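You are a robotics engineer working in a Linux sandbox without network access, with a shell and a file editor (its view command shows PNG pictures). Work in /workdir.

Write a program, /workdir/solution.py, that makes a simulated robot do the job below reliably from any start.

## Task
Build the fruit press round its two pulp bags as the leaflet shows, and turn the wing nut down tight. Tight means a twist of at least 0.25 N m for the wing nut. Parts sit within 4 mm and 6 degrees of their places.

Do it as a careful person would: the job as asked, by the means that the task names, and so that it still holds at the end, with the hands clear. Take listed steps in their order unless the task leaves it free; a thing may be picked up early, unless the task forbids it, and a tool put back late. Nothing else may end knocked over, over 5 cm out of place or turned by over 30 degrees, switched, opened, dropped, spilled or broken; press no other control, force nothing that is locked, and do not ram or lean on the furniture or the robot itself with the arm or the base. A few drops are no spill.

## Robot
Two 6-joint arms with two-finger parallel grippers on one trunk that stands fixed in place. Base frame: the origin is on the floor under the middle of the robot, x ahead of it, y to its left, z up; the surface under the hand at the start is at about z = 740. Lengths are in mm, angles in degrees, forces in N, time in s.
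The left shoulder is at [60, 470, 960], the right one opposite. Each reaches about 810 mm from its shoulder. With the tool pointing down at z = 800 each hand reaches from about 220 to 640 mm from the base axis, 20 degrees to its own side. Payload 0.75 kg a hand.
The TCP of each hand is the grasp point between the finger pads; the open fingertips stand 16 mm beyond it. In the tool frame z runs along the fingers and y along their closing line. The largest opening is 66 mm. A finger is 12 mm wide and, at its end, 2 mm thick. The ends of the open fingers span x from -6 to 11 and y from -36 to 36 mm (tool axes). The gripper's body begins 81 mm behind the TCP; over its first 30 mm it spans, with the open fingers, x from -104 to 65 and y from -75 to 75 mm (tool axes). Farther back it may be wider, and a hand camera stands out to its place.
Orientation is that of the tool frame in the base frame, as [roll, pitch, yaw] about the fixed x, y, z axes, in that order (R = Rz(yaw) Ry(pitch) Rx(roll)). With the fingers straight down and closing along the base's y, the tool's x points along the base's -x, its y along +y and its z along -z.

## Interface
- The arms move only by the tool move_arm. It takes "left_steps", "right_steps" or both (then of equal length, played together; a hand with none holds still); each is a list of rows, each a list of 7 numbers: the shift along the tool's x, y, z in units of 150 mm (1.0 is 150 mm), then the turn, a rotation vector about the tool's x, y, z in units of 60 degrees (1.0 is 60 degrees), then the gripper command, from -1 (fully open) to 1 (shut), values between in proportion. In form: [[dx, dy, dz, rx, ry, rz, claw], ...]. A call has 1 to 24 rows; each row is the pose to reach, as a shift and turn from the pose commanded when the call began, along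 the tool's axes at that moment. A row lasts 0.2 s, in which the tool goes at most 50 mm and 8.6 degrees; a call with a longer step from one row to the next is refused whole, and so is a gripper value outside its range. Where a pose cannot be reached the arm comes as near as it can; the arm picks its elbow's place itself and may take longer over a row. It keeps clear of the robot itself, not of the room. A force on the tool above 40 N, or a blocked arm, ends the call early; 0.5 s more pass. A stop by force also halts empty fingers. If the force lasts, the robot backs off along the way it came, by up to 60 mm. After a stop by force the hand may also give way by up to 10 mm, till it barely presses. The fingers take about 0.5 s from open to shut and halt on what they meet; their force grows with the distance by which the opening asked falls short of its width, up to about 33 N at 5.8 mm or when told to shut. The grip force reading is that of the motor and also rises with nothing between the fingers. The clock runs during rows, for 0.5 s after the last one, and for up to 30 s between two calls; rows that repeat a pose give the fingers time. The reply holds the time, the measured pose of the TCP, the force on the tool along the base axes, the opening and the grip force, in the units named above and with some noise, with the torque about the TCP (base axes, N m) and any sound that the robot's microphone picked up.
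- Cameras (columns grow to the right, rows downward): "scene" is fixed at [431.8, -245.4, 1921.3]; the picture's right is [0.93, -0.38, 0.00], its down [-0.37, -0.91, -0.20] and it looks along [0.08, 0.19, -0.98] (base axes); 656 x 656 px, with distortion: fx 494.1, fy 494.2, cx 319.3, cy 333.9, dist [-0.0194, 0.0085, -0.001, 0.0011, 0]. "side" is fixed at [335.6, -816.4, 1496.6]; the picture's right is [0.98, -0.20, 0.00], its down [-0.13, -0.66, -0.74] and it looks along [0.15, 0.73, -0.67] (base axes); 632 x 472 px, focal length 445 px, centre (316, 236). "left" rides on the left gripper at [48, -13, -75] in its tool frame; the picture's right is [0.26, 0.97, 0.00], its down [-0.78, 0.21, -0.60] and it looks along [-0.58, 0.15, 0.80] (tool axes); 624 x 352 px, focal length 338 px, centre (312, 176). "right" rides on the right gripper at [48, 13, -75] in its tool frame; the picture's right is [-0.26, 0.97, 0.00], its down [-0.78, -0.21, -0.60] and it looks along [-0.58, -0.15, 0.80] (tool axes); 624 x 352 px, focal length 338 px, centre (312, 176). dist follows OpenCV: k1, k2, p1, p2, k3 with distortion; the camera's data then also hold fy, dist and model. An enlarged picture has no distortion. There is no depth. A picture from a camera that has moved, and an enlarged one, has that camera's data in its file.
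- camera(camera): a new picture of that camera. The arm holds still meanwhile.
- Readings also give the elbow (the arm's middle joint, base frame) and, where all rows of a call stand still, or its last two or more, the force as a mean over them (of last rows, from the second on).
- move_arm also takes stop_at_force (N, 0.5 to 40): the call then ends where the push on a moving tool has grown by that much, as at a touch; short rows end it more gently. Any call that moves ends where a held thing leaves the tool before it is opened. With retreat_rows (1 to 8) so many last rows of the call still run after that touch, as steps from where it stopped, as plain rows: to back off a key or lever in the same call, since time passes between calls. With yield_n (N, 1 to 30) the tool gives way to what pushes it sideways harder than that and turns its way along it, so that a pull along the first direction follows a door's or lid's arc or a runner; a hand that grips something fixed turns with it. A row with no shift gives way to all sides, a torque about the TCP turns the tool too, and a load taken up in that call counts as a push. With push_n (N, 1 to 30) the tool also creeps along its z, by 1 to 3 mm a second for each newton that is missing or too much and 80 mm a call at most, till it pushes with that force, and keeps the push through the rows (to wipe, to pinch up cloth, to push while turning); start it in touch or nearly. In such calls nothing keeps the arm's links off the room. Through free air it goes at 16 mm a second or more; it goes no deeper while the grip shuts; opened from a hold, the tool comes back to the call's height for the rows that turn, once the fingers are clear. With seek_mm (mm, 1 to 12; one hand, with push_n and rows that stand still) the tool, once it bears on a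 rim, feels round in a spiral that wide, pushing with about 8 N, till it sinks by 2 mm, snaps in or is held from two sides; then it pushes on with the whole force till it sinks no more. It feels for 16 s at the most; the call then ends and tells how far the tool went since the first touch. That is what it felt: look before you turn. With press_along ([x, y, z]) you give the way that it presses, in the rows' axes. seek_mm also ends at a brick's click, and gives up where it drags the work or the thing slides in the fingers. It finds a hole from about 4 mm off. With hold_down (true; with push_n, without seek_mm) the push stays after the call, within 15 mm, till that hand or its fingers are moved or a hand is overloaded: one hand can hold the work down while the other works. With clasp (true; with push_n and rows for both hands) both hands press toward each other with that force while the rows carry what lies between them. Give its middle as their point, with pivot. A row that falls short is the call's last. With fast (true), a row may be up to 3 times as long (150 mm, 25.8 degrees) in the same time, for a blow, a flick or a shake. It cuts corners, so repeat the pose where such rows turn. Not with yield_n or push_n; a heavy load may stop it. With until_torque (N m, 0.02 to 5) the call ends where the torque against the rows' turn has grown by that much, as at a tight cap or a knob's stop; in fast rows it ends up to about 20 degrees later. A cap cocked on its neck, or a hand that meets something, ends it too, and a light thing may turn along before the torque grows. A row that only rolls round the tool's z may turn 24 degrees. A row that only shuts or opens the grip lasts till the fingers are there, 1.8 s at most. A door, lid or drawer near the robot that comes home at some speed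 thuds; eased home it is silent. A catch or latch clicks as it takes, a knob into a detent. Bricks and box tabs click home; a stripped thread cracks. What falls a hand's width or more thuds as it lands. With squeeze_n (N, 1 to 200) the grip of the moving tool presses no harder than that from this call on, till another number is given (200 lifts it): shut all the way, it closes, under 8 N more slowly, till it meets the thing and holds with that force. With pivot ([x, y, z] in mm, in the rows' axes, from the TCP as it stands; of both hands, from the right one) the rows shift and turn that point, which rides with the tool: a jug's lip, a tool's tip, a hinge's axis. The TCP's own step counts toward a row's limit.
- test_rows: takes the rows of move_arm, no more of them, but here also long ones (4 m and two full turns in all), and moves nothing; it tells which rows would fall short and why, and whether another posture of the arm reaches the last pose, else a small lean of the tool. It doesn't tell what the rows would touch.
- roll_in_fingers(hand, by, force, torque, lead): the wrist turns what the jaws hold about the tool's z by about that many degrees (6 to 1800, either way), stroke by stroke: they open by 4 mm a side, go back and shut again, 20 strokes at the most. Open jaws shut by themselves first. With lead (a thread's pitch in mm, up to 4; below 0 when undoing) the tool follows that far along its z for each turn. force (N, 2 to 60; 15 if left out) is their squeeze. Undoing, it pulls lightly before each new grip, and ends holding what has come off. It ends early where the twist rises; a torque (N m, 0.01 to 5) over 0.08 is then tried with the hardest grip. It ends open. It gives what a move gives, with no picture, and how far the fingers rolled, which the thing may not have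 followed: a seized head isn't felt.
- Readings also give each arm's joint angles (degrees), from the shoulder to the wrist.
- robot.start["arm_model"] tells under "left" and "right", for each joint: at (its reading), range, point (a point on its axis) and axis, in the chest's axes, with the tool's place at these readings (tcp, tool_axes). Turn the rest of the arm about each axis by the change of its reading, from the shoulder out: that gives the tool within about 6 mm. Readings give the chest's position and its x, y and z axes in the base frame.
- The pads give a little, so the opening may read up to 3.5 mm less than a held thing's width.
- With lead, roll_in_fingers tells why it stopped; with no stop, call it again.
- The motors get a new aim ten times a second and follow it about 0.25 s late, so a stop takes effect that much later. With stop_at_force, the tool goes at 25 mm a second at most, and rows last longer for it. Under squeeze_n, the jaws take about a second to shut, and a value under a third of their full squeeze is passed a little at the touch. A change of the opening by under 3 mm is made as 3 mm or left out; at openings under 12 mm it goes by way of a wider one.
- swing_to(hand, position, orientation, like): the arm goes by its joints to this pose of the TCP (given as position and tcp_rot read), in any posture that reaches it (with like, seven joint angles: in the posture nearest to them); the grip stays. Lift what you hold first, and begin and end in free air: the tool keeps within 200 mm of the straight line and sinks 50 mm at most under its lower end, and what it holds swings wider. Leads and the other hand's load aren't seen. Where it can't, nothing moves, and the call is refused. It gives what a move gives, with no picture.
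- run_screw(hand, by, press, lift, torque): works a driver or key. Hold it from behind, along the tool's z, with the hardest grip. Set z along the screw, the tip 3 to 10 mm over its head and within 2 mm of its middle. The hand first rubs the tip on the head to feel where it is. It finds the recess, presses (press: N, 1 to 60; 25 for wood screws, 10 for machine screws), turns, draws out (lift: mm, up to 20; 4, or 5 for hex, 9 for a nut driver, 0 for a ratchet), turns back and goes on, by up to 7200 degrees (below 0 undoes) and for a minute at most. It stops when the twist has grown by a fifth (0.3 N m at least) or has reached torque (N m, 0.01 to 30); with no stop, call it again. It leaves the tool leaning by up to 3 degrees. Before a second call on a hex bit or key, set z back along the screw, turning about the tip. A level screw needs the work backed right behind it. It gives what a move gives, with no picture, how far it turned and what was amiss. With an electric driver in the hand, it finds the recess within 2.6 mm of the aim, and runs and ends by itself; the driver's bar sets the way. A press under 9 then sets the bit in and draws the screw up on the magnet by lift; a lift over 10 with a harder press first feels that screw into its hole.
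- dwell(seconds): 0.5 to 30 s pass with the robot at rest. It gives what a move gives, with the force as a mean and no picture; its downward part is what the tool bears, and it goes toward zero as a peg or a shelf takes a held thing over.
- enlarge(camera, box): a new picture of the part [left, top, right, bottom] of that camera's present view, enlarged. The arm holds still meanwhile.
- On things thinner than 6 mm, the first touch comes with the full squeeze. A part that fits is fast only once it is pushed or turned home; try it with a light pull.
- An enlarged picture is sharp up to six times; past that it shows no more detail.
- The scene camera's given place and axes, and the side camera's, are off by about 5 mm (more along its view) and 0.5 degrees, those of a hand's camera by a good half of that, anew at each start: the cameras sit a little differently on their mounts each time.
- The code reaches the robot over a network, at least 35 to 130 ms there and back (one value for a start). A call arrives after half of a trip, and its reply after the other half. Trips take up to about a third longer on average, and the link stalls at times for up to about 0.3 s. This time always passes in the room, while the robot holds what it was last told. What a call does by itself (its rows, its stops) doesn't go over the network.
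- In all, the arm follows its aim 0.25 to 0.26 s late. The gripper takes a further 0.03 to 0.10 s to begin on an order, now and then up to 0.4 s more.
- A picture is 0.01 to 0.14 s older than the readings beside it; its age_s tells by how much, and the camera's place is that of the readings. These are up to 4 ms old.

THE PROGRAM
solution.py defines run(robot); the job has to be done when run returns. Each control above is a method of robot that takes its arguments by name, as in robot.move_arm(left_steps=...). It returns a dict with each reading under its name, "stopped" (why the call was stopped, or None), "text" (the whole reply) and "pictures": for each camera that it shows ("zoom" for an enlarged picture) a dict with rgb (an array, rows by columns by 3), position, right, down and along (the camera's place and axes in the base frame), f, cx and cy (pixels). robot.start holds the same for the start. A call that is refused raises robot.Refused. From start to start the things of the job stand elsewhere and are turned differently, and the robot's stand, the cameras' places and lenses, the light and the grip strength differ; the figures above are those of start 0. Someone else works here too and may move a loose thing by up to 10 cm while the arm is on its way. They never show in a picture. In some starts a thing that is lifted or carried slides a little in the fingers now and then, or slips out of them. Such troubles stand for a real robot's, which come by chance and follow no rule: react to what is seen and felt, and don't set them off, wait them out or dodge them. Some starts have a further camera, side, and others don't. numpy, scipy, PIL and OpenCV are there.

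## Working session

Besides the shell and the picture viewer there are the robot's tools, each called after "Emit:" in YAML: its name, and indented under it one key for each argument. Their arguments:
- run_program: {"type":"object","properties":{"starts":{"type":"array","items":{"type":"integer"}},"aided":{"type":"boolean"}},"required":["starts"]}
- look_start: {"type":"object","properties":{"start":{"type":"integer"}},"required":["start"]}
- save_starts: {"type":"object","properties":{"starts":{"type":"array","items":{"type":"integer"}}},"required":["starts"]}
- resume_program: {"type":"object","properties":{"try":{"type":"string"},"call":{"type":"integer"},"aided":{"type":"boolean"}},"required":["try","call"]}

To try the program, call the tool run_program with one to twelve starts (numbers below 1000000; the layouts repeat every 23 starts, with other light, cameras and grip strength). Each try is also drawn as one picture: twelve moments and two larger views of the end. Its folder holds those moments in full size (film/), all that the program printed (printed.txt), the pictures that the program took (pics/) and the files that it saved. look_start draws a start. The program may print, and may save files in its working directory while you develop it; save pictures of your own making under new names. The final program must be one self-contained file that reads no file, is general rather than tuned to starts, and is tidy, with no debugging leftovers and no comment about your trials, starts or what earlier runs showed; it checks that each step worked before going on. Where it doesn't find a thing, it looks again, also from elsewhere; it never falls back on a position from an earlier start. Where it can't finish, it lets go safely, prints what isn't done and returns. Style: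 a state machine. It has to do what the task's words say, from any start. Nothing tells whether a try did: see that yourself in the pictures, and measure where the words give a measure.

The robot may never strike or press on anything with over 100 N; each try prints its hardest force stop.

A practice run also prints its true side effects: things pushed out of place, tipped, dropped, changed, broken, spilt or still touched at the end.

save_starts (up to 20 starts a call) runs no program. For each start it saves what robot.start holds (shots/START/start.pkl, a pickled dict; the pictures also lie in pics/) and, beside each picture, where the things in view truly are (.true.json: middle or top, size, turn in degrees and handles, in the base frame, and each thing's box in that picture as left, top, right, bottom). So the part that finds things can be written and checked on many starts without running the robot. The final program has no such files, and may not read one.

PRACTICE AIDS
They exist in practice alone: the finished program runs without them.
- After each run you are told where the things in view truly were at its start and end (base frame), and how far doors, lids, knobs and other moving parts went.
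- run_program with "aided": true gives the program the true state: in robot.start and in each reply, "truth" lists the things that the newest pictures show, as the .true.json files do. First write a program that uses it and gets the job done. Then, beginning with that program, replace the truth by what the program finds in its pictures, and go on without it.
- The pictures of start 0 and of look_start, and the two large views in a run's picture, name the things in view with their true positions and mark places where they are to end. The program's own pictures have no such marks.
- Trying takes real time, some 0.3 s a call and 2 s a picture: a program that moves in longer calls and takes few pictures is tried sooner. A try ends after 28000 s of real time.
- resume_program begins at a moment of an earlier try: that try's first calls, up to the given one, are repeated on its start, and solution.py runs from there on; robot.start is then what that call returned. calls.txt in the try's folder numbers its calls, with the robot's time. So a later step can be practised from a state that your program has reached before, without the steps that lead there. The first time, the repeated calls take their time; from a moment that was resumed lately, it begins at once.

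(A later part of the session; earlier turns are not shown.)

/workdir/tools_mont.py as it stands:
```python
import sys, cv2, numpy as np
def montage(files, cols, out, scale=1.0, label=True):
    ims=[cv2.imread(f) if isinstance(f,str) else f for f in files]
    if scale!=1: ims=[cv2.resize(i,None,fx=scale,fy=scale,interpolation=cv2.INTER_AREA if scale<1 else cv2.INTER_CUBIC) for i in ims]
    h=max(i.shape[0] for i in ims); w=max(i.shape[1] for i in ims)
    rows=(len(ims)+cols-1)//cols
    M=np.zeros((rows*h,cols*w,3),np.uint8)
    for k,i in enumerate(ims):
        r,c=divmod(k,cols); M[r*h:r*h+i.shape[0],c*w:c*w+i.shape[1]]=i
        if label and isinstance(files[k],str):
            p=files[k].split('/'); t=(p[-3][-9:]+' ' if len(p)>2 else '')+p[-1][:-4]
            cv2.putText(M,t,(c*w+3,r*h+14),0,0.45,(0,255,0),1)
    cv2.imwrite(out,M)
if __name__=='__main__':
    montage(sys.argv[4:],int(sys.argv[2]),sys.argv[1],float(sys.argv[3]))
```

```bash
cd /workdir && cat devlog.py devstarts.py mock.py tools_sub.py lg
```

```text
# ======================================================================== development only
import pickle, time, os, traceback, sys
np.set_printoptions(precision=1, suppress=True, linewidth=250)
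class D: cap=1e9; log=None; pics=0; time=0; calls=0; servo=[]; n=0; fits=[]; robot=None; states={}; real={}
def LOG(*a):
    if D.log is None: D.log=open('log.txt','w',buffering=1)
    print(f'{D.time:.0f}s c{D.calls} u{time.process_time():.0f}',*a,file=D.log)
class Spy:
    def __init__(s,r): s.r=r; s.start=r.start; s.Refused=r.Refused
    def __getattr__(s,name):
        f=getattr(s.r,name)
        def g(**k):
            if D.time>D.cap: raise Enough()
            t0=time.time(); r=f(**k); D.calls+=1; D.real[name]=D.real.get(name,0)+time.time()-t0; D.time=r.get('time',D.time); D.reply=r
            if name in('camera','enlarge'):
                D.pics+=1
                for p in r['pictures'].values(): p['index']=D.pics
            elif r.get('stopped'): LOG('STOPPED',name,r['stopped'],[r.get(h+'_moment') for h in HANDS])
            return r
        return g
def wrap(owner,name,after=None,before=None):
    f=owner[name] if isinstance(owner,dict) else getattr(owner,name)
    def g(*a,**k):
        b=before(*a,**k) if before else None
        r=f(*a,**k)
        if after: after(r,b,*a,**k)
        return r
    if isinstance(owner,dict): owner[name]=g
    else: setattr(owner,name,g)
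_of=View.of.__func__
def _of2(cls,picture,*a,**k):
    v=_of(cls,picture,*a,**k); v.index=picture.get('index'); return v
View.of=classmethod(_of2)
def tile(view,part,guess,cover,size=300):
    d=np.linalg.norm(part.middle-view.eye); radius=np.linalg.norm(part.kind.corners,axis=1).max()+18
    k=max(size/(2*radius*view.focal/d),size/view.size[0]); c=np.clip(view.project(part.middle),np.minimum(size/2/k,view.size/2),np.maximum(view.size-size/2/k,view.size/2))
    M=np.array([[k,0,size/2-k*c[0]],[0,k,size/2-k*c[1]]])
    im=cv2.warpAffine((255*(np.clip(view.image[...,::-1]-12,0,255)/255)**.75).astype(np.uint8),M,(size,size))
    e=part.kind.edges.at(part.pose); L=D.cell.built[0].edges
    for e,col,cv in ((e,(0,255,0),cover+part.kind.core.at(part.pose)),(L,(255,128,0),cover.grown(-1)+part.solids)):
        e=e[view.shown(e,cv)]
        for a,b in zip(view.project(e.points-.4*e.halves),view.project(e.points+.4*e.halves)):
            cv2.line(im,tuple(((M@[*a,1])*16).astype(int).tolist()),tuple(((M@[*b,1])*16).astype(int).tolist()),col,1,cv2.LINE_AA,4)
    cv2.putText(im,f'{D.n}/{getattr(view,"index","")} q{part.quality:.2f}',(3,14),0,.45,(255,255,255),1)
    return im
def _measured(r,b,cell,part,views,frame,sigmas,wide,cover):
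    D.cell=cell; D.n+=1; who=sys._getframe(2).f_code.co_name
    LOG(f'  fit{D.n} {who} {part.kind.name} q{r.quality:.2f} views',[getattr(v,'index',None) for v in views],'d',twist(inv(frame)@r.pose@inv(part.pose)@frame),'at',r.middle)
    os.makedirs('fits',exist_ok=True)
    if views: cv2.imwrite(f'fits/{D.n:03d}.jpg',np.hstack([tile(v,r,part,cover) for v in views]),[1,88])
    D.fits.append(dict(n=D.n,who=who,kind=part.kind.name,guess=part.pose,pose=r.pose,q=r.quality,frame=frame,sigmas=sigmas,wide=wide,cover=(cover.planes.astype(np.float32),cover.corners.astype(np.float32)) if who!='take' else None,built=[(p.kind.name,p.pose) for p in cell.built],
        views=[dict(index=getattr(v,'index',None),T=v.T,doubt=v.doubt,q=getattr(v,'q',None),opening=getattr(v,'opening',None),cover=(v.cover.planes.astype(np.float32),v.cover.corners.astype(np.float32))) for v in views],arms=[(a.q,a.opening,a.tool) for a in cell.arms]))
wrap(Cell,'measure',_measured)
_refine=locate_camera
def _located(r,T0,view,*a):
    LOG(f'    cam {getattr(view,"index","top")}',*((f'q{r.quality:.2f} n{r.count}',r.d[:3],r.d[3:].round(2).tolist()) if r else ['none']))
wrap(globals(),'locate_camera',_located)
def _zoomed(r,T0,cell,*a):
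    if np.abs(T0-cell.press).max()>1e-6: LOG('    PRESS MOVED to',twist(cell.press)[[0,1,5]])
wrap(Cell,'press_zoom',_zoomed,lambda cell,*a:cell.press.copy())
_solve=Fit.solve
def _solve2(f,*a,**k):
    r=_solve(f,*a,**k)
    if f.edges is BASE.edges: LOG(f'    pan q{f.quality:.2f} n{f.count}',f.d[[0,1,5]])
    return r
Fit.solve=_solve2
def _glided(r,q0,arm,*tools,**k):
    want=arm.joints(tools[-1],arm.q); aim=joints_near(arm.hand,arm.q,arm.aim)
    D.servo.append(dict(hand=arm.hand,q0=q0,want=want,aim=aim,q=arm.q,weight=arm.slack.weight,kind=arm.load and arm.load.kind.name,free=k.get('free',True),legs=len(tools),time=D.time,state=arm.slack.state.copy(),force=arm.force,op='glide'))
    foot=PAD if not arm.load else apply(arm.load.pose,arm.load.kind.corners)[np.argsort(apply(arm.held.pose,arm.load.kind.corners)[:,2])[:len(arm.load.kind.corners)//2]].mean(0)
    LOG(f'  glide {arm.hand[0]}{"" if k.get("free",True) else "*"} {np.linalg.norm(arm.tool[:3,3]-arm.calibration.tool(q0)[:3,3]):.0f}mm miss',arm.miss(tools[-1],foot),'F',arm.force.round(),*(['M',arm.moment.round(2).tolist()] if 'until_torque' in k else []),f'open {arm.opening}')
wrap(Arm,'glide',_glided,lambda arm,*a,**k:arm.q.copy())
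def _swung(r,q0,arm,*stops):
    q=stops[-1]
    D.servo.append(dict(hand=arm.hand,q0=q0,want=q,aim=joints_near(arm.hand,arm.q,arm.aim),q=arm.q,weight=arm.slack.weight,kind=arm.load and arm.load.kind.name,free=True,time=D.time,op='swing'))
    LOG(f'  swing {arm.hand[0]}',q.round().astype(int),len(stops),'err',arm.q-q)
wrap(Arm,'swing',_swung,lambda arm,*a:arm.q.copy())
wrap(Arm,'set_jaws',lambda r,b,arm,o,*a,**k:LOG(f'  jaws {arm.hand[0]} {o:.0f} -> {arm.opening} force',D.reply.get(arm.hand+'_finger_force')))
def _surveyed(r,b,cell,*a):
    LOG('survey',' '.join(f'{p.kind.name[:3]}{p.middle.round().astype(int).tolist()}q{p.quality*100:.0f}'.replace(', ',',') for p in cell.loose))
    for a in cell.arms: LOG('cal',a.hand,a.calibration.values[6:12],a.calibration.values[16:])
wrap(Cell,'survey',_surveyed)
def _finder(r,b,f,top,views,parts):
    D.finder=f
wrap(Finder,'__init__',_finder)
def _top(r,b,cell,*a):
    f=D.finder; im=(255*(np.clip(f.top.image[...,::-1]-12,0,255)/255)**.8).astype(np.uint8)
    for p in f.parts:
        e=p.kind.edges.at(p.pose); e=e[f.top.shown(e,p.kind.core.at(p.pose))]
        cv2.polylines(im,f.top.project(e.points[:,None]+e.halves[:,None]*[[.5],[-.5]]).round().astype(np.int32),False,(0,255,0),1)
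    cv2.imwrite(f'survey{D.pics}.jpg',cv2.rotate(im,cv2.ROTATE_90_COUNTERCLOCKWISE))
    pickle.dump(dict(scene=cell.scene,pics=D.pics,built=[(p.kind.name,p.pose) for p in cell.built],loose=[(p.kind.name,p.pose,p.quality) for p in cell.loose],views=[dict(index=v.index,T=v.T,doubt=v.doubt,cover=(v.cover.planes,v.cover.corners)) for v in f.views[1:]]),open(f'survey{D.pics}.pkl','wb')); D.finder=None
wrap(Cell,'survey',_top)
wrap(globals(),'look_at_nut',lambda r,b,cell,t:LOG(f'NUT asked {t:.0f} went {r:.0f} z {cell.built[-1].middle[2]:.2f} yaw {azimuth(cell.built[-1].pose[:,0]):.0f} gap {thread_left(cell):.2f}'))
wrap(globals(),'plan_twisting',lambda r,b,*a:LOG('TWIST',r[0].hand,'dir',r[1][:3,2],'x',r[1][:3,0],'q',r[2].q[0].round(),'angle',r[3]))
wrap(globals(),'plan_cranking',lambda r,b,*a:LOG('CRANK',r[0].hand,r[1],r[2].round()))
class Enough(BaseException): pass
def describe(p):
    if isinstance(p,tuple): return 'pass '+describe(p[1])
    if isinstance(p,Taking): return f'take {p.part.kind.name}{p.part.middle.round()} {p.arm.hand} w{p.width:.0f} pad{apply(p.grasp,PAD[None])[0].round()} dir{p.tool[:3,2].round(2).tolist()} q{p.q.round()} way{p.way.shifts[1].round()} score {p.score:.1f} skew {np.linalg.norm(twist(inv(p.grasp)@p.approach)[3:]):.0f}'
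    if isinstance(p,Putting): return f'put {p.goal[:3,3].round()} drop {p.drop} q{p.way_in.q[0].round()} in{p.way_in.shifts.round().tolist()} back{p.way_back.shifts[1].round()} score {p.score:.1f}'
    return str(p)
def snapshot(b):
    c=b.cell; P=lambda ps:[(p.kind.name,p.pose,p.quality) for p in ps]
    return dict(calls=D.calls,left=len(b.jobs),loose=P(c.loose),built=P(c.built),scene=c.scene,close_up=c.close_up,whole={k:(v[:,:,:0] if k=='rgb' else v) for k,v in c.robot.start['pictures']['scene'].items()},
        arms=[dict(aim=a.aim,q=a.q,claw=a.claw,opening=a.opening,width=a.width,cal=dict(a.calibration.__dict__),slack={k:np.copy(v) for k,v in a.slack.__dict__.items() if k!='hand'},load=a.load and P([a.load])[0]) for a in c.arms])
for _s in State:
    if _s is not State.END:
        def _before(b,_s=_s):
            D.cell=b.cell; LOG(_s.name,b.jobs and b.job.kind.name,describe(b.plan) if _s.name in('PICK','HAND_OVER','PUT') else '')
            if b.cell.scene is not None: D.states[D.calls,_s.name]=snapshot(b)
        wrap(Builder,_s.name.lower(),None,_before)
_print=print
def print(*a,**k):
    _print(*a,**k)
    if 'file' not in k: LOG('PRINT',*a)
def main(builder): builder.run()
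def resume_from(robot): return None
def run(robot):
    try:
        spy=Spy(robot); src=resume_from(robot)
        if src:
            folder,call=src[:2]; folder='/workdir/runs/'+folder; D.time=robot.start.get('time',0)
            spy.start=pickle.load(open(folder+'/start.pkl' if os.path.exists(folder+'/start.pkl') else '/workdir/shots/%s/start.pkl'%folder.split('start')[1],'rb'))
        pickle.dump({k:v for k,v in spy.start.items() if k!='truth'},open('start.pkl','wb'))
        b=Builder(spy)
        if src:
            S=pickle.load(open(folder+'/states.pkl','rb')); key=[k for k in S if k[0]==call][-1]; restore(b,S[key]); b.jobs=b.jobs[len(b.jobs)-S[key]['left']:]; D.calls=call; D.state=State[key[1]]; b.jobs and b.rate_grasps()
        main(b)
    except Enough: _print('cut off'); LOG('cut off')
    except Exception: LOG(traceback.format_exc()); _print(traceback.format_exc()[-600:])
    finally:
        pickle.dump(dict(servo=D.servo,fits=D.fits),open('data.pkl','wb')); pickle.dump(D.states,open('states.pkl','wb'))
        _print(f'time {D.time:.0f} calls {D.calls} pics {D.pics} cpu {time.process_time():.0f}'); LOG({k:round(v) for k,v in D.real.items()})
KIND={k.name:k for k in KINDS+(BASE,)}
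def restore(b,s):
    c=b.cell; P=lambda ps:[Part(KIND[n],np.array(T),q) for n,T,q in ps]
    c.loose,c.built,c.scene=P(s['loose']),P(s['built']),s['scene']; c.close_up=s['close_up']; c.stands=RACK_SOLID+TRUNK.at(s['arms'][0]['cal']['base'])
    for a,t in zip(c.arms,s['arms']):
        a.aim,a.q,a.claw,a.opening,a.width=t['aim'],t['q'],t['claw'],t['opening'],t['width']; a.calibration.__dict__.update(t['cal']); a.slack.__dict__.update(t['slack']); a.slack.weight=float(a.slack.weight)
        a.load=t['load'] and P([t['load']])[0]
STARTS={(334,113,1005,269,-104,1074):0,(322,147,1035,310,-171,1106):1,(282,62,1065,349,-229,1070):2,(330,126,1037,275,-89,1081):3,(338,99,1043,268,-104,1066):4,(344,78,1033,296,-193,1132):5,(345,69,1004,343,-238,1042):6,(328,130,1005,324,-138,1005):7,(325,138,1030,264,-116,1072):8,(273,94,1085,325,-137,1039):9,(281,68,1045,316,-158,1093):10,(344,74,1004,322,-145,1049):11,(274,91,1076,314,-163,1106):12,(308,175,1060,340,-91,1004):13,(319,152,1063,334,-115,1005):14,(332,119,1005,325,-137,1062):15,(324,141,1005,304,-180,1097):16,(332,119,1005,302,-184,1107):17,(340,95,1004,330,-126,1004):18,(344,76,1004,341,-240,1063):19,(266,113,1073,272,-95,1078):20,(377,179,1005,335,-109,1005):21,(304,180,1102,321,-144,1005):22,(315,161,1064,326,-132,1006):23,(335,110,1005,304,-180,1094):24,(348,54,1004,315,-160,1082):25,(324,140,1035,332,-120,1005):26,(338,101,1048,326,-133,1051):27,(345,71,1004,407,-358,1067):28,(282,60,1082,443,-334,1045):29,(340,94,1004,270,-102,1072):30,(308,174,1105,278,-77,1078):31,(335,112,1027,390,-217,1006):32,(337,105,1005,350,-228,1059):33,(344,75,1004,378,-176,1005):34,(266,113,1088,313,-165,1063):35,(323,144,1061,335,-111,1005):36,(316,158,1051,333,-114,1005):37,(338,102,1004,320,-148,1006):38,(327,134,1036,321,-145,1005):39}
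def which(robot):
    p=np.array(robot.start['left_position']+robot.start['right_position']); return STARTS[min(STARTS,key=lambda k:np.abs(p-k).sum())]
"""Kinematic mock: perfect arms, no pictures. usage: ./py mock.py layouts..."""
import sys, os, pickle, time, traceback, numpy as np, dev
import warnings; warnings.simplefilter('ignore')
def one(l):
    os.makedirs(f'/workdir/tmp/mock{l}',exist_ok=True); os.chdir(f'/workdir/tmp/mock{l}')
    G={'__name__':'sol'}; exec(compile(open('/workdir/lib.py').read()+open('/workdir/devlog.py').read(),'sol.py','exec'),G)
    class S: pass
    s=S(); s.__dict__=G; K={k.name:k for k in s.KINDS}
    o=pickle.load(open('/workdir/tmp/data.pkl','rb'))[l]
    class Robot:
        class Refused(Exception): pass
        def __init__(r):
            r.start=dev.start(l); r.t=0; r.q={h:np.delete(r.start[h+'_joint angles'],2).astype(float) for h in s.HANDS}; r.open={h:66. for h in s.HANDS}; r.b=None; r.gripped={}
        def reply(r):
            d=dict(time=r.t,stopped=None,text='')
            for h in s.HANDS:
                T=s.forward(h,r.q[h]); d.update({h+'_position':T[:3,3],h+'_tcp_rot':s.Rotation.from_matrix(T[:3,:3]).as_euler('xyz',degrees=True),h+'_joint angles':np.insert(r.q[h],2,0),h+'_opening':r.open[h],h+'_contact_force':[0,0,0],h+'_moment':[0,0,0],h+'_finger_force':0})
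            return d
        def swing_to(r,hand,position,orientation,like): r.q[hand]=np.delete(like,2); r.t+=2.5; return r.reply()
        def dwell(r,seconds): r.t+=seconds; return r.reply()
        def move_arm(r,**k):
            for h in s.HANDS:
                if h+'_steps' in k:
                    rows=np.array(k[h+'_steps']); T=s.forward(h,r.q[h]); prev=T; assert len(rows)<=24
                    for row in rows:
                        N=T@s.motion(row[:6]*[150,150,150,60,60,60]); d=s.twist(s.inv(prev)@N); prev=N
                        if np.linalg.norm(d[:3])>50 or np.linalg.norm(d[3:])>8.6: raise r.Refused(f'step {d}')
                        r.q[h]=s.joints_near(h,r.q[h],N)
                    r.open[h]=max(33*(1-rows[-1,6]),r.gripped.get(h,0)); r.t+=.5+.2*len(rows)
            return r.reply()
        def camera(r,camera):
            a=[a for a in r.b.cell.arms if a.hand==camera][0]; T=s.forward(camera,r.q[camera])@a.calibration.given_mount
            return dict(pictures={camera:dict(rgb=np.zeros((352,624,3),np.uint8),position=T[:3,3],right=T[:3,0],down=T[:3,1],along=T[:3,2],f=338,cx=312,cy=176)})
        def enlarge(r,camera,box): return dict(pictures=dict(zoom=dict(rgb=np.zeros((64,64,3),np.uint8),f=338,cx=32,cy=32)))
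    r=Robot(); b=r.b=s.Builder(s.Spy(r)); c=b.cell
    def find_press():
        for a in c.arms: a.swing(s.PARKED); a.calibration.base=o['hands'][a.hand][2].base
        c.scene=o['scene']; c.stands=s.RACK_SOLID+s.TRUNK.at(a.calibration.base)
    def survey(*a):
        for a in c.arms: c.park(a)
        if not c.loose and len(c.built)==1:
            c.loose=[s.Part(K[n],T,q) for n,T,q in pickle.load(open(f'/workdir/tmp/parts{l}.pkl','rb')) if q>.5]
            for p in c.loose: p.pose=s.shift(max(0,-s.GROUND.distance(p.points,5).min()-1)*s.Z)@p.pose
        else: raise s.Trouble('skip')
    c.press_zoom=lambda *a:c.zoom(890*s.Z,140); c.find_press,c.survey=find_press,survey; c.measure=lambda part,*a,**k:s.Part(part.kind,part.pose,.8); G['locate_camera']=lambda *a:None
    s.Slack.lag=lambda self,q,ch:0*q; s.Slack.learn=lambda *a:None
    take=G['take']
    def take2(cell,taking,*a):
        r.gripped[taking.arm.hand]=taking.width; return take(cell,taking,*a)
    G['take']=take2
    rec=b.recover; skipped=[]
    def recover():
        if not b.jobs: return s.State.FINISH
        skipped.append(b.job.kind.name); b.troubles=0
        for a in c.arms: a.hold(None); r.q[a.hand]=s.PARKED.copy(); a.read(r.reply()); a.aim=s.forward(a.hand,a.q)
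        c.built.append(s.Part(b.job.kind,b.job.goals[0])); b.jobs.pop(0); return s.State.CHOOSE if b.jobs else s.State.FINISH
    b.recover=recover
    hold=s.Arm.hold
    def hold2(a,load):
        if not load: r.gripped.pop(a.hand,None)
        hold(a,load)
    s.Arm.hold=hold2; out=[]; G['_print']=lambda *a,**k:print(*a,**k) if 'file' in k else out.append(' '.join(map(str,a)))
    t=time.process_time()
    try: b.run()
    except Exception: out.append(traceback.format_exc()[-900:])
    return f'{l}: sim {r.t:.0f}s pics {s.D.pics} calls {s.D.calls} cpu {time.process_time()-t:.0f} | '+' | '.join(out)
if __name__=='__main__':
    from multiprocessing import Pool
    for o in Pool(2).imap(one,list(map(int,sys.argv[1:])) or range(23)): print(o,flush=True)
def sub(p,a,b,n=1):
    p=p if '/' in p or p.endswith('.py') else __import__('glob').glob(f'/workdir/src/{p}*.py')[0]
    s=open(p).read(); assert s.count(a)>=1,(p,a); open(p,'w').write(s.replace(a,b) if n==0 else s.replace(a,b,n))
def swap(p,start,end,new):
    """replace from the text start up to (not including) the text end"""
    p=p if '/' in p or p.endswith('.py') else __import__('glob').glob(f'/workdir/src/{p}*.py')[0]
    s=open(p).read(); i=s.index(start); j=s.index(end,i+1) if end else len(s); open(p,'w').write(s[:i]+new+s[j:])
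#!/bin/bash
# lg run start from to : compact log
awk -v a=${3:-0} -v b=${4:-99999} '{c=substr($2,2)+0; if(c>=a&&c<=b) print}' /workdir/runs/$(printf %03d $1)_start$2/log.txt | sed -E 's/ u[0-9]+ +/ /; s/\[ +/[/g; s/ +/ /g; s/\. / /g; s/\.\]/]/g; s/, /,/g' | cut -c1-${W:-230}
```

```bash
cd /workdir && for s in 23 26 36 13 2 6 11 20 1 10 16 19; do echo $s $(tail -n 1 runs/018_start$s/log.txt) $(tail -n 1 runs/018_start$s/printed.txt); done; cat tmp/m_exp.py; cat dv.py | head -60; cat fv.py; ls tmp | tr '\n' ' '
```

```text
23 248s c165 u28 {'move_arm': 375, 'enlarge': 41, 'camera': 53} time 248 calls 165 pics 58 cpu 28
26 274s c209 u32 {'move_arm': 413, 'enlarge': 53, 'camera': 57} time 274 calls 209 pics 74 cpu 32
36 641s c528 u62 {'move_arm': 1208, 'enlarge': 118, 'camera': 171} time 641 calls 528 pics 191 cpu 62
13 381s c234 u27 {'move_arm': 614, 'enlarge': 72, 'camera': 70} time 381 calls 234 pics 87 cpu 27
2 218s c160 u22 {'move_arm': 338, 'enlarge': 41, 'camera': 51} time 218 calls 160 pics 55 cpu 22
6 642s c508 u75 {'move_arm': 999, 'enlarge': 148, 'camera': 167} time 642 calls 508 pics 205 cpu 75
11 641s c461 u81 {'move_arm': 1006, 'enlarge': 146, 'camera': 133} time 641 calls 461 pics 180 cpu 81
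20 610s c423 u80 {'move_arm': 873, 'enlarge': 103, 'camera': 123} time 610 calls 423 pics 162 cpu 80
1 459s c322 u66 {'move_arm': 700, 'enlarge': 83, 'camera': 99} time 459 calls 322 pics 126 cpu 66
10 641s c467 u88 {'move_arm': 887, 'enlarge': 123, 'camera': 130} time 641 calls 467 pics 181 cpu 88
16 405s c271 u50 {'move_arm': 540, 'enlarge': 63, 'camera': 80} time 405 calls 271 pics 97 cpu 50
19 163s c113 u22 {'move_arm': 261, 'enlarge': 24, 'camera': 34} time 163 calls 113 pics 35 cpu 22
def main(b):
    s=which(b.cell.robot); LOG('start',s); L=LEAFLET; D.cap=640
    def crank():
        bare=len(b.cell.built)<4
        if s not in (20,2): crank_nut(b.cell,-1e3 if bare else 1.6,8 if bare else 24)
        return State.TIGHTEN
    def tighten():
        ends=0
        for i in range(8 if s!=20 else 40):
            went,stopped=twist_nut(b.cell,100,0.5); LOG('twisted',went,stopped)
            ends+=stopped and went<10
            if ends==2: break
        return State.FINISH
    b.crank,b.tighten=crank,tighten
    b.jobs={23:L[:14],26:L[:14],13:L[-1:],2:L[:1]+L[-1:],6:L[12:],11:L[12:],20:L[12:],1:L[12:],10:L[12:],16:L[12:],19:L[12:],36:L[1:14]}[s]
    if s in (1,10,16,19):
        ch=b.choose
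        def choose():
            keep=b.cell.loose; lying=[p for p in keep if p.kind is BAG and abs(p.pose[2,2])<.7]
            if lying and b.troubles<4:
                for p in keep:
                    if p.kind is BAG and p not in lying: p.quality=-3
            else:
                for p in keep: p.quality=max(p.quality,.5)
            return ch()
        b.choose=choose
    b.PATIENCE=5; b.run()
import sys; sys.path.insert(0,'/workdir')
import dev, pickle, time, glob, json
from lib import *
from tools_mont import montage
np.set_printoptions(precision=2,suppress=True,linewidth=200)
def read_pose(r,h): return pose(Rotation.from_euler('xyz',r[h+'_tcp_rot'],degrees=True).as_matrix(),r[h+'_position'])
def unshade(view):
    return np.ascontiguousarray(np.clip(view.image-12,0,255)[...,::-1].astype(np.uint8))
def draw(view,items,scale=2,cover=Solids(),gamma=.8):
    im=cv2.resize((255*(unshade(view)/255)**gamma).astype(np.uint8),None,fx=scale,fy=scale,interpolation=cv2.INTER_CUBIC)
    for it in items:
        e,col=it[:2]; e=e[view.shown(e,it[2] if len(it)>2 else cover)]
        for a,b in zip(view.project(e.points-.55*e.halves),view.project(e.points+.55*e.halves)):
            cv2.line(im,tuple((((a+.5)*scale-.5)*16).astype(int).tolist()),tuple((((b+.5)*scale-.5)*16).astype(int).tolist()),col,1,cv2.LINE_AA,4)
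    return im
def dataset(l,verbose=False):
    Zs=dev.zooms(l); st=dev.start(l); t0=time.process_time()
    base=find_kit(Zs[0]); T0=base@camera_pose(Zs[0])
    top=View.overhead([View.of(p,T0) for p in Zs[1:]],(-300,290),(-640,640)); before=top.T
    f=locate_camera(top,spread([12,12,8,.5,.5,.6])); t1=time.process_time()
    if verbose: print(l,'kit',twist(inv(base)),'scene',f.d,round(f.quality,2),round(t1-t0,1),'s')
    log=pickle.load(open(dev.rundir(l)+'/log.pkl','rb')); views={}; cal={}
    for h in HANDS:
        mount=inv(read_pose(st,h))@camera_pose(st['pictures'][h]); c=cal[h]=Calibration(h,base,mount); views[h]=[]; out=[]
        for p,e in zip(dev.hands(l,h),[e for e in log if e['h']==h]):
            q=joints_near(h,np.delete(e['r'][h+'_joint angles'],2),camera_pose(p)@inv(mount))
            T,cov=c.expect(q); v=View.of(p,T); 
            v.cover=finger_solids(66).grown(3).at(c.tool(q))
            f=locate_camera(v,cov); c.learn(q,v.T,f.information); v.q=q; v.cover=finger_solids(66).grown(2).at(v.T@inv(c.mount)); views[h].append(v)
            out.append(f'{f.quality:.2f}/{f.count:.0f}/{np.linalg.norm(f.d[:3]):.1f}')
        res=np.array([twist(inv(c.expect(v.q)[0])@v.T) for v in views[h]])
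        if verbose: print('  ',h[0],' '.join(out),'res',np.abs(res[:,:3]).max().round(1),np.abs(res[:,3:]).max().round(2),'roll',c.values[11].round(1),'cam',c.values[16:].round(1),round(time.process_time()-t1,1),'s'); t1=time.process_time()
    return dict(base=base,top=top,views=views,cal=cal)

def shape_fit(build,params,items,rounds=6,slacks=(2,1.5,1,.8,.6,.5),sig=3.0,verbose=True):
    """items: dicts(views, pose, frame(optional), cov, cover). build(p)->(edges, body). Fits params with each item's pose free."""
    p=dict(params); names=list(p); p0=np.array([p[n] for n in names],float)
    for it in range(rounds):
        slack=slacks[min(it,len(slacks)-1)]
        E0,body=build(p); dE=[]
        for n in names:
            for eps in (1e-4,-1e-4):
                E1=build({**p,n:p[n]+eps})[0]
                if len(E1)==len(E0): break
            dE.append((E1.points-E0.points)/eps)
        dE=np.array(dE); k=len(names); Hs=np.eye(k)/sig**2; gs=(p0-np.array([p[n] for n in names]))/sig**2; Q=[]
        for m in items:
            fr=m.get('frame'); 
            f=Fit(E0,m['pose'],m['views'],m['pose'] if fr is None else fr,m['cov'],m.get('cover',Solids()),body).refine((slack,slack,slack)); m['pose']=T=f.pose; Q.append(f.quality); m['q']=f.quality
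            H=np.zeros((6+k,6+k)); g=np.zeros(6+k); H[:6,:6]=f.prior; F=f.frame
            pl=E0.at(T); cover=f.cover+f.body.at(T)
            for view in m['views']:
                s=view.shown(pl,cover)
                if s.sum()<3: continue
                e=pl[s]; normal,offset,weight=view.probe(e,slack)
                ray=(e.points-view.eye)@view.T[:3,:3]; scale=view.focal/ray[:,2]
                push=np.c_[normal,-(normal*ray[:,:2]).sum(1)/ray[:,2]]@view.T[:3,:3].T*scale[:,None]
                Js=np.einsum('knj,nj->nk',dE[:,s]@T[:3,:3].T,push)
                pu,le=push@F[:3,:3],(e.points-F[:3,3])@F[:3,:3]
                J=np.hstack([pu,np.radians(np.cross(le,pu)),Js]); W=J.T*(weight/(.25+(.25*scale)**2)/4)
import sys,cv2,numpy as np
# fv.py run start n n n ... : fit overlays in rows up to 1500 px
out=sys.argv[1]; ims=[]
for a in sys.argv[2:]:
    if ':' in a: d='/workdir/runs/%03d_start%s'%(int(a.split(':')[0]),a.split(':')[1]); continue
    if a[0]=='p':
        import glob; fs=sorted(glob.glob(d+'/pics/*.png')); fs=[f for f in fs if not f.split('/')[-1].startswith('000')]; im=cv2.imread(fs[int(a[1:])-1]); ims.append(cv2.resize(im,(im.shape[1]*300//im.shape[0],300),interpolation=cv2.INTER_AREA)); continue
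    lo,hi=(a.split('-')*2)[:2]
    for n in range(int(lo),int(hi)+1):
        im=cv2.imread(d+'/fits/%03d.jpg'%n)
        if im is not None: ims+=np.split(im,im.shape[1]//300,1)
rows=[[]]
for im in ims:
    if sum(i.shape[1] for i in rows[-1])+im.shape[1]>1600: rows.append([])
    rows[-1].append(im)
rows=[np.hstack(r) for r in rows]; W=max(r.shape[1] for r in rows)
cv2.imwrite(f'/workdir/tmp/{out}.png',np.vstack([np.pad(r,((0,0),(0,W-r.shape[1]),(0,0))) for r in rows]))
G.pkl V.pkl V2.pkl V3.pkl a.png a1.py a2.py an3.py an3b.py an4.py an5.py an6.py b.png cal.pkl cal2.pkl cal3.pkl data.pkl e0.png e1.png e2.png e3.png e4.png e5.png edges.py f0.png f1.png f10.png f11.png f12.png f13.png f14.png f15.png f16.png f17.png f18.png f19.png f2.png f20.png f21.png f22.png f3.png f4.png f5.png f6.png f7.png f8.png f9.png fing_005_start0_left.png fing_005_start0_right.png fing_005_start23_left.png fing_005_start23_right.png fitk.py g0.png g1.png g2.png g3.png g4.png grip.py log.pkl m.png m_exp.py m_first.py mkdata.py mock0 mock1 mock10 mock11 mock16 mock19 mock3 mock4 mock5 mock6 mock7 mock8 o1.txt o2.txt p1.py p2.py p3.py parts0.pkl parts1.pkl parts10.pkl parts11.pkl parts12.pkl parts13.pkl parts14.pkl parts15.pkl parts16.pkl parts17.pkl parts18.pkl parts19.pkl parts2.pkl parts20.pkl parts21.pkl parts22.pkl parts3.pkl parts4.pkl parts5.pkl parts6.pkl parts7.pkl parts8.pkl parts9.pkl q1.py q2.py q3.py q4.py q5.py q6.py s_bag.png s_block.png s_board.png s_hoop.png s_nut.png s_plate.png s_sleeve.png s_stave.png src_v1 src_v2 t1.py t10.py t11.py t12.py t13.py t14.py t15.py t16.py t17.py t18.py t19.py t2.py t20.py t3.py t4.py t5.py t6.py t7.py t8.py t9.py top0.png top1.png top10.png top11.png top12.png top13.png top14.png top15.png top16.png top17.png top18.png top19.png top2.png top20.png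 top21.png top22.png top3.png top4.png top5.png top6.png top7.png top8.png top9.png tops0.png tops12.png tops18.png tops6.png 
```

```bash
cd /workdir && W=170 ./lg 18 23 0 330 | grep -v "cam \|pan q" | head -150
```

```text
0s c0 start 23
0s c0 START sleeve 
3s c1 swing l [0 -60 122 0 112 0] 1 err [-7.6 -1 0.2 1.8 -0.3 -7.1]
7s c2 swing r [0 -60 122 0 112 0] 1 err [-7.2 -1.5 0.4 1.6 -0.1 -6.4]
7s c3 SURVEY sleeve 
8s c4 swing l [0 -60 122 0 112 0] 1 err [-4.6 0.2 0.4 0.9 -0.2 -3.8]
10s c5 swing r [0 -60 122 0 112 0] 1 err [-5 -0.2 0.5 1.2 -0.2 -4.2]
17s c15 swing l [57 12 98 -58 52 -61] 1 err [0.2 -0.3 -0.3 -0.2 0.1 0.3]
18s c16 glide l 5mm miss [-0.5 -0.5 3.8] F [-4 4 1] open 66.0
21s c18 swing l [33 11 99 -14 35 -110] 1 err [-0.2 -0.7 -0.4 0.9 -0.2 -0.8]
22s c19 glide l 10mm miss [1 -1 2] F [-2 2 2] open 66.0
25s c21 swing l [73 24 93 -57 77 -42] 2 err [0.5 -0.3 -0.2 -0.6 0.5 0.6]
26s c22 glide l 6mm miss [-0.3 -1.6 4.9] F [0 -1 2] open 66.0
29s c24 swing l [36 9 95 -3 76 -85] 1 err [-0.3 -0.9 -0.1 0.4 -0.4 0.1]
30s c25 glide l 9mm miss [2.8 0.9 1.7] F [-0 0 3] open 66.0
33s c27 swing l [62 12 117 -57 91 -81] 1 err [0.1 0.2 -0.3 -0.2 0.3 0.4]
34s c28 glide l 5mm miss [0.7 -0.4 3.9] F [3 -7 -2] open 66.0
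36s c30 swing l [37 26 92 -62 87 -61] 1 err [-0.4 0.2 -1.2 -0 -0.1 -0.5]
37s c31 glide l 3mm miss [1.9 -1.5 2.7] F [7 -7 -2] open 66.0
40s c33 swing l [17 18 89 -14 52 -96] 1 err [-0.1 -0.2 -0.1 0.9 -0.1 -0.3]
41s c34 glide l 4mm miss [-0.4 -1.7 1.7] F [2 -1 4] open 66.0
45s c36 swing l [0 -60 122 0 112 0] 1 err [-2.5 -0.7 0.9 1.2 -0.1 -1.6]
49s c37 swing r [25 11 104 73 51 30] 1 err [-0.1 -0.6 0 0.5 0.1 0.1]
50s c38 glide r 3mm miss [0 -1.2 6.1] F [-6 -4 -1] open 66.0
52s c40 swing r [9 36 79 74 86 24] 1 err [-0.3 -0 -0.5 0.6 0.5 0.1]
53s c41 glide r 7mm miss [1 0.9 2.9] F [4 0 1] open 66.0
56s c43 swing r [43 11 104 37 45 31] 1 err [0.1 -0.8 -0.2 -0.1 -0.3 -0.2]
57s c44 glide r 9mm miss [1 1.7 2.7] F [-2 -2 1] open 66.0
60s c46 swing r [11 24 97 59 95 15] 2 err [-0.2 -0 0.1 0.4 0.2 -0.5]
61s c47 glide r 5mm miss [-0.1 0.2 2.2] F [8 0 -0] open 66.0
64s c49 swing r [28 5 103 6 84 61] 1 err [-0.2 -0.9 0.1 -0.1 -0.4 -0.4]
65s c50 glide r 10mm miss [0.2 1.2 -1.4] F [0 0 3] open 66.0
67s c52 swing r [10 16 87 11 70 49] 1 err [-0.4 0 0.3 0.6 -0.3 -0.5]
68s c53 glide r 3mm miss [1.7 -2.1 0 ] F [-1 1 -0] open 66.0
71s c55 swing r [-3 46 55 51 101 7] 1 err [-0.1 -0 -0.1 0.4 0.4 -0.1]
72s c56 glide r 5mm miss [-0.6 1.1 4.3] F [16 -1 -1] open 66.0
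75s c58 swing r [0 -60 122 0 112 0] 1 err [-7.7 -0.8 0.5 1.4 -0.3 -7.1]
75s c58 survey hoo[-158,234,762]q73 bag[106,-192,796]q73 bag[71,-409,795]q68 nut[-62,-458,756]q75 pla[-86,-209,759]q80 boa[6,-194,764]q74 boa[-212,-385,763]q71 blo[-95,-3
75s c58 cal left [-0 -0.2 0.1 0.4 1.2 8.6] [2.6 -1.1 1.4 -0 0 -0.1]
75s c58 cal right [0.1 0.2 -0 -0.7 -0.5 0.2] [-0.9 2.1 -4.6 0 -0.2 -0.2]
75s c58 CHOOSE sleeve 
75s c58 PICK sleeve take sleeve[-166 -155 792] right w19 pad[0 -0 31] dir[0.11,0.99,-0.01] q[18 46 129 -65 -87 5] way[0 0 70] score 11.2 skew 0
86s c59 jaws r 29 -> 29.1 force 0.1
93s c61 swing r [17 31 133 -66 -83 14] 1 err [0.8 0.4 -0.3 0.2 -0.3 0.7]
94s c62 glide r 4mm miss [-2.3 3.3 3.4] F [4 2 -6] open 29.1
94s c63 fit1 take sleeve q0.00 views [25] d [0 0 -0 0 0 0] at [-165.6 -155.2 792.4]
96s c64 glide r 37mm miss [2.3 1.2 1.6] F [-4 -0 4] open 29.1
96s c65 fit2 take sleeve q0.59 views [25,26] d [1 -1.6 1.2 11.4 -3.6 0.4] at [-164.6 -156.8 793.6]
96s c65 PRINT PICK: the sleeve lies otherwise than it seemed
96s c65 RECOVER sleeve 
96s c65 SURVEY sleeve 
103s c67 swing r [0 -60 122 0 112 0] 1 err [-7.1 -0.6 0.6 1.4 0 -6.4]
108s c77 swing l [31 11 104 70 41 31] 1 err [0.3 0.8 -0.7 0.6 -0.3 -0 ]
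110s c78 glide l 3mm miss [-0.5 -1.2 -0.8] F [5 -2 -2] open 66.0
111s c80 swing l [12 35 79 70 81 20] 1 err [-0.2 0.1 -0.4 0.6 0.1 0.3]
112s c81 glide l 8mm miss [-0.1 -1.5 0.4] F [6 -0 1] open 66.0
115s c83 swing l [47 11 103 30 40 38] 1 err [0.2 -0.3 0.2 -0.4 -0 0.4]
116s c84 glide l 6mm miss [1.5 -1 0.2] F [-4 5 -1] open 66.0
119s c86 swing l [13 20 104 63 84 22] 2 err [-0.1 0.2 0.5 0.5 0.3 -0.5]
120s c87 glide l 4mm miss [0.5 -0.5 0.9] F [3 -1 -4] open 66.0
123s c89 swing l [33 7 100 3 84 62] 1 err [-0.2 -0.3 -0.1 -0 0.1 0.1]
124s c90 glide l 9mm miss [-1.5 0.4 -2.4] F [1 -1 2] open 66.0
126s c92 swing l [15 14 89 6 66 52] 1 err [-0.3 0.1 -0.3 0.5 0.1 -0.1]
127s c93 glide l 6mm miss [0.7 2 -1.5] F [1 0 3] open 66.0
130s c95 swing l [-1 43 58 48 96 4] 1 err [-0.3 -0 -0.1 0.8 0.4 0.1]
131s c96 glide l 8mm miss [-0.9 -0.7 -0.2] F [13 -0 -1] open 66.0
135s c98 swing l [0 -60 122 0 112 0] 1 err [-7.4 -0.9 1 1.2 0.1 -6.9]
139s c99 swing r [31 13 102 72 42 39] 1 err [-0.3 0.3 0.2 0.7 0.6 -0.6]
140s c100 glide r 3mm miss [-0.3 -1.6 -2 ] F [-6 -4 0] open 29.1
142s c102 swing r [13 36 77 71 82 29] 1 err [-0.6 0.2 -0.4 -0.1 0.7 -0.2]
143s c103 glide r 12mm miss [-1.5 2.6 2.1] F [9 2 -2] open 29.1
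145s c105 swing r [46 13 101 32 42 46] 1 err [0.2 -0.4 -0.1 -0.5 -0 0.2]
146s c106 glide r 7mm miss [1.4 -1.2 -0.1] F [-4 -4 -1] open 29.1
150s c108 swing r [13 21 103 65 84 30] 2 err [-0.5 0.3 -0.1 0.1 0.7 -0.4]
151s c109 glide r 8mm miss [-1.4 0.5 2.4] F [9 2 -2] open 29.1
153s c111 swing r [33 8 99 4 85 70] 1 err [0.1 -0.3 0 -0.5 0.2 0.1]
154s c112 glide r 8mm miss [1.3 -1.7 -2.1] F [1 1 4] open 29.1
156s c114 swing r [15 16 88 7 67 61] 1 err [-0.9 -0.2 0.2 0.5 0 -0.8]
158s c115 glide r 6mm miss [0.2 -1.3 1.1] F [0 0 3] open 29.1
160s c117 swing r [0 45 56 50 97 13] 1 err [-0.4 -0.2 0.1 0 0.3 -0.1]
162s c118 glide r 10mm miss [-1.5 1.9 -1.3] F [-4 -0 0] open 29.1
165s c120 swing r [0 -60 122 0 112 0] 1 err [-9.2 -0.5 0.3 1.2 0 -8.2]
165s c120 survey hoo[-158,234,762]q78 bag[106,-192,796]q73 bag[71,-409,795]q65 nut[-63,-458,757]q76 pla[-86,-209,759]q82 boa[6,-194,764]q69 boa[-212,-385,762]q69 blo[-95,
165s c120 cal left [-0 -0.3 0.1 0.5 1.2 8.7] [2.6 -1.3 1.2 0 0.1 -0.1]
165s c120 cal right [0.1 0.2 0 -0.7 -0.5 0.2] [-1 2.1 -4.7 0 -0.2 -0.2]
165s c120 CHOOSE sleeve 
165s c120 PICK sleeve take sleeve[-166 -155 792] right w19 pad[0 0 31] dir[0.0,-0.01,-1.0] q[46 24 102 1 55 -74] way[11 -20 66] score 6.0 skew 0
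174s c121 jaws r 29 -> 29.1 force 0.1
178s c122 swing r [43 17 99 1 65 -77] 1 err [0.3 -0.1 -0.5 -0.6 0.3 -0.1]
179s c123 glide r 4mm miss [4 -0.4 1.9] F [2 1 2] open 29.1
179s c124 fit3 take sleeve q0.61 views [50] d [0.5 -1.9 2.4 0.2 0.3 -0.1] at [-165 -156.8 794.9]
181s c125 glide r 35mm miss [0.9 1.9 -0.2] F [-0 0 3] open 29.1
181s c126 fit4 take sleeve q0.69 views [50,51] d [0.7 -2.5 4.3 0.5 0.3 -0.1] at [-164.9 -157.5 796.7]
182s c127 glide r 32mm miss [0.3 0.6 1.1] F [2 2 2] open 29.1
184s c128 jaws r 0 -> 18.0 force 27.7
186s c129 glide r 73mm miss [0.7 -0.8 3.5] F [-0 0 -5] open 18.0
186s c130 fit5 <genexpr> sleeve q0.72 views [52] d [1 0.8 -0.2 0.5 -1 0.1] at [-164 -157.6 870.5]
186s c130 fit6 <genexpr> sleeve q0.72 views [52] d [1.4 1.5 0.8 0.1 -1.2 0 ] at [-164 -157.7 870.6]
186s c130 CARRY sleeve 
186s c130 HAND_OVER sleeve pass take sleeve[-195 93 920] left w19 pad[-0 0 -31] dir[-0.6,-0.5,-0.63] q[35 37 82 49 82 50] way[28 24 59] score 1.8 skew 0
190s c131 swing r [72 25 85 -32 39 -128] 2 err [0 0.2 -0.5 -0.9 0.5 -0 ]
191s c132 glide r 2mm miss [2.6 0.5 0.7] F [2 7 -3] open 18.0
192s c133 jaws l 29 -> 29.1 force 0.0
196s c134 swing l [31 34 74 47 92 55] 1 err [0.1 0.3 -0.8 0.1 -0.1 0.3]
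197s c135 glide l 5mm miss [2.3 0.5 -1.1] F [10 -6 -2] open 29.1
197s c136 fit7 take sleeve q0.43 views [53] d [0.6 3.3 -0.5 0.5 -0.8 0.1] at [-191.8 96.7 920 ]
199s c137 glide l 35mm miss [0.3 -0.1 0.2] F [2 -1 2] open 29.1
199s c138 fit8 take sleeve q0.45 views [53,54] d [1 3.5 0.9 0.5 -1 0.3] at [-191.4 96.9 921.5]
199s c138 PRINT HAND_OVER: the sleeve is not where it was
199s c138 RECOVER sleeve 
199s c138 CARRY sleeve 
199s c138 HAND_OVER sleeve pass take sleeve[-195 93 920] left w19 pad[-0 0 -31] dir[-0.6,-0.5,-0.63] q[35 37 82 49 82 50] way[28 24 59] score 1.8 skew 0
203s c139 swing l [0 -60 122 0 112 0] 1 err [-5 -0.5 0.6 1.1 -0.1 -4.5]
204s c140 swing r [72 25 85 -32 39 -128] 1 err [-0 -0 -0.5 -0.6 0.3 -0 ]
205s c141 glide r 1mm miss [1.9 0.4 2.9] F [0 2 0] open 18.0
206s c142 jaws l 29 -> 29.1 force 0.1
210s c143 swing l [31 34 74 47 92 55] 1 err [0.3 -0.2 0 0.1 -0.4 0.2]
211s c144 glide l 6mm miss [1.4 0.6 2 ] F [-9 5 -0] open 29.1
211s c145 fit9 take sleeve q0.45 views [55] d [0.3 3.8 -0.2 0.8 -0.4 -0.2] at [-192.7 97.1 922.5]
212s c146 glide l 37mm miss [0.2 0.5 0.8] F [2 -1 4] open 29.1
212s c147 fit10 take sleeve q0.48 views [55,56] d [0.4 3.8 -0.2 0.3 -0.4 0.4] at [-192.5 97 922.5]
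212s c147 PRINT HAND_OVER: the sleeve is not where it was
212s c147 RECOVER sleeve 
212s c147 CARRY sleeve 
212s c147 HAND_OVER sleeve pass take sleeve[-195 93 920] left w19 pad[-0 0 -31] dir[-0.6,-0.5,-0.63] q[35 37 82 49 82 50] way[28 24 59] score 1.8 skew 0
216s c148 swing l [0 -60 122 0 112 0] 1 err [-3 -1.3 1.1 0.8 -0.2 -2.4]
217s c149 swing r [72 25 85 -32 39 -128] 1 err [0 -0 -0.2 -0.3 0 -0.3]
218s c150 glide r 2mm miss [1.2 -0.8 0.7] F [0 0 -0] open 18.0
220s c151 jaws l 29 -> 29.1 force 0.2
223s c152 swing l [31 34 74 47 92 55] 1 err [0.2 -0.3 0.7 0.1 -0.5 0.1]
224s c153 glide l 4mm miss [0.6 0.7 -1.2] F [-8 4 -0] open 29.1
224s c154 fit11 take sleeve q0.50 views [57] d [2.7 4.1 3.4 -0.6 -0.7 0.7] at [-190.7 96.2 924.1]
226s c155 glide l 28mm miss [0 0.2 1.6] F [1 -0 3] open 29.1
226s c156 fit12 take sleeve q0.50 views [57,58] d [1.7 3.3 0.7 0.8 -1 -0.8] at [-191.8 95.4 921.5]
226s c156 PRINT HAND_OVER: the sleeve is not where it was
226s c156 RECOVER sleeve 
226s c156 CARRY sleeve 
226s c156 LAY_DOWN sleeve 
230s c157 swing r [43 10 105 0 64 -105] 1 err [-0.2 -0.2 -0.1 0.2 0.3 0 ]
232s c158 glide r 71mm miss [0.7 -0.1 0.2] F [1 1 2] open 18.0
233s c159 glide r* 8mm miss [2.9 1.6 4.5] F [0 0 17] open 18.0
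234s c160 glide r* 1mm miss [4.1 2.2 7.7] F [-2 -2 19] open 18.0
236s c161 glide r* 3mm miss [3.4 2.8 7.8] F [-1 -3 20] open 18.0
238s c162 jaws r 24 -> 24.0 force 0.0
240s c163 glide r 72mm miss [-0.1 -1.7 1.3] F [1 1 -5] open 24.0
240s c163 FINISH sleeve 
244s c164 swing l [0 -60 122 0 112 0] 1 err [-4.9 -1.1 0.9 1 0 -4.2]
248s c165 swing r [0 -60 122 0 112 0] 1 err [-5.6 -0.4 0.6 1.1 -0.2 -4.6]
248s c165 PRINT not done: sleeve,stave,stave,stave,stave,stave,stave,stave,stave,stave,stave,hoop,bag,bag
248s c165 {'move_arm': 375,'enlarge': 41,'camera': 53}
```

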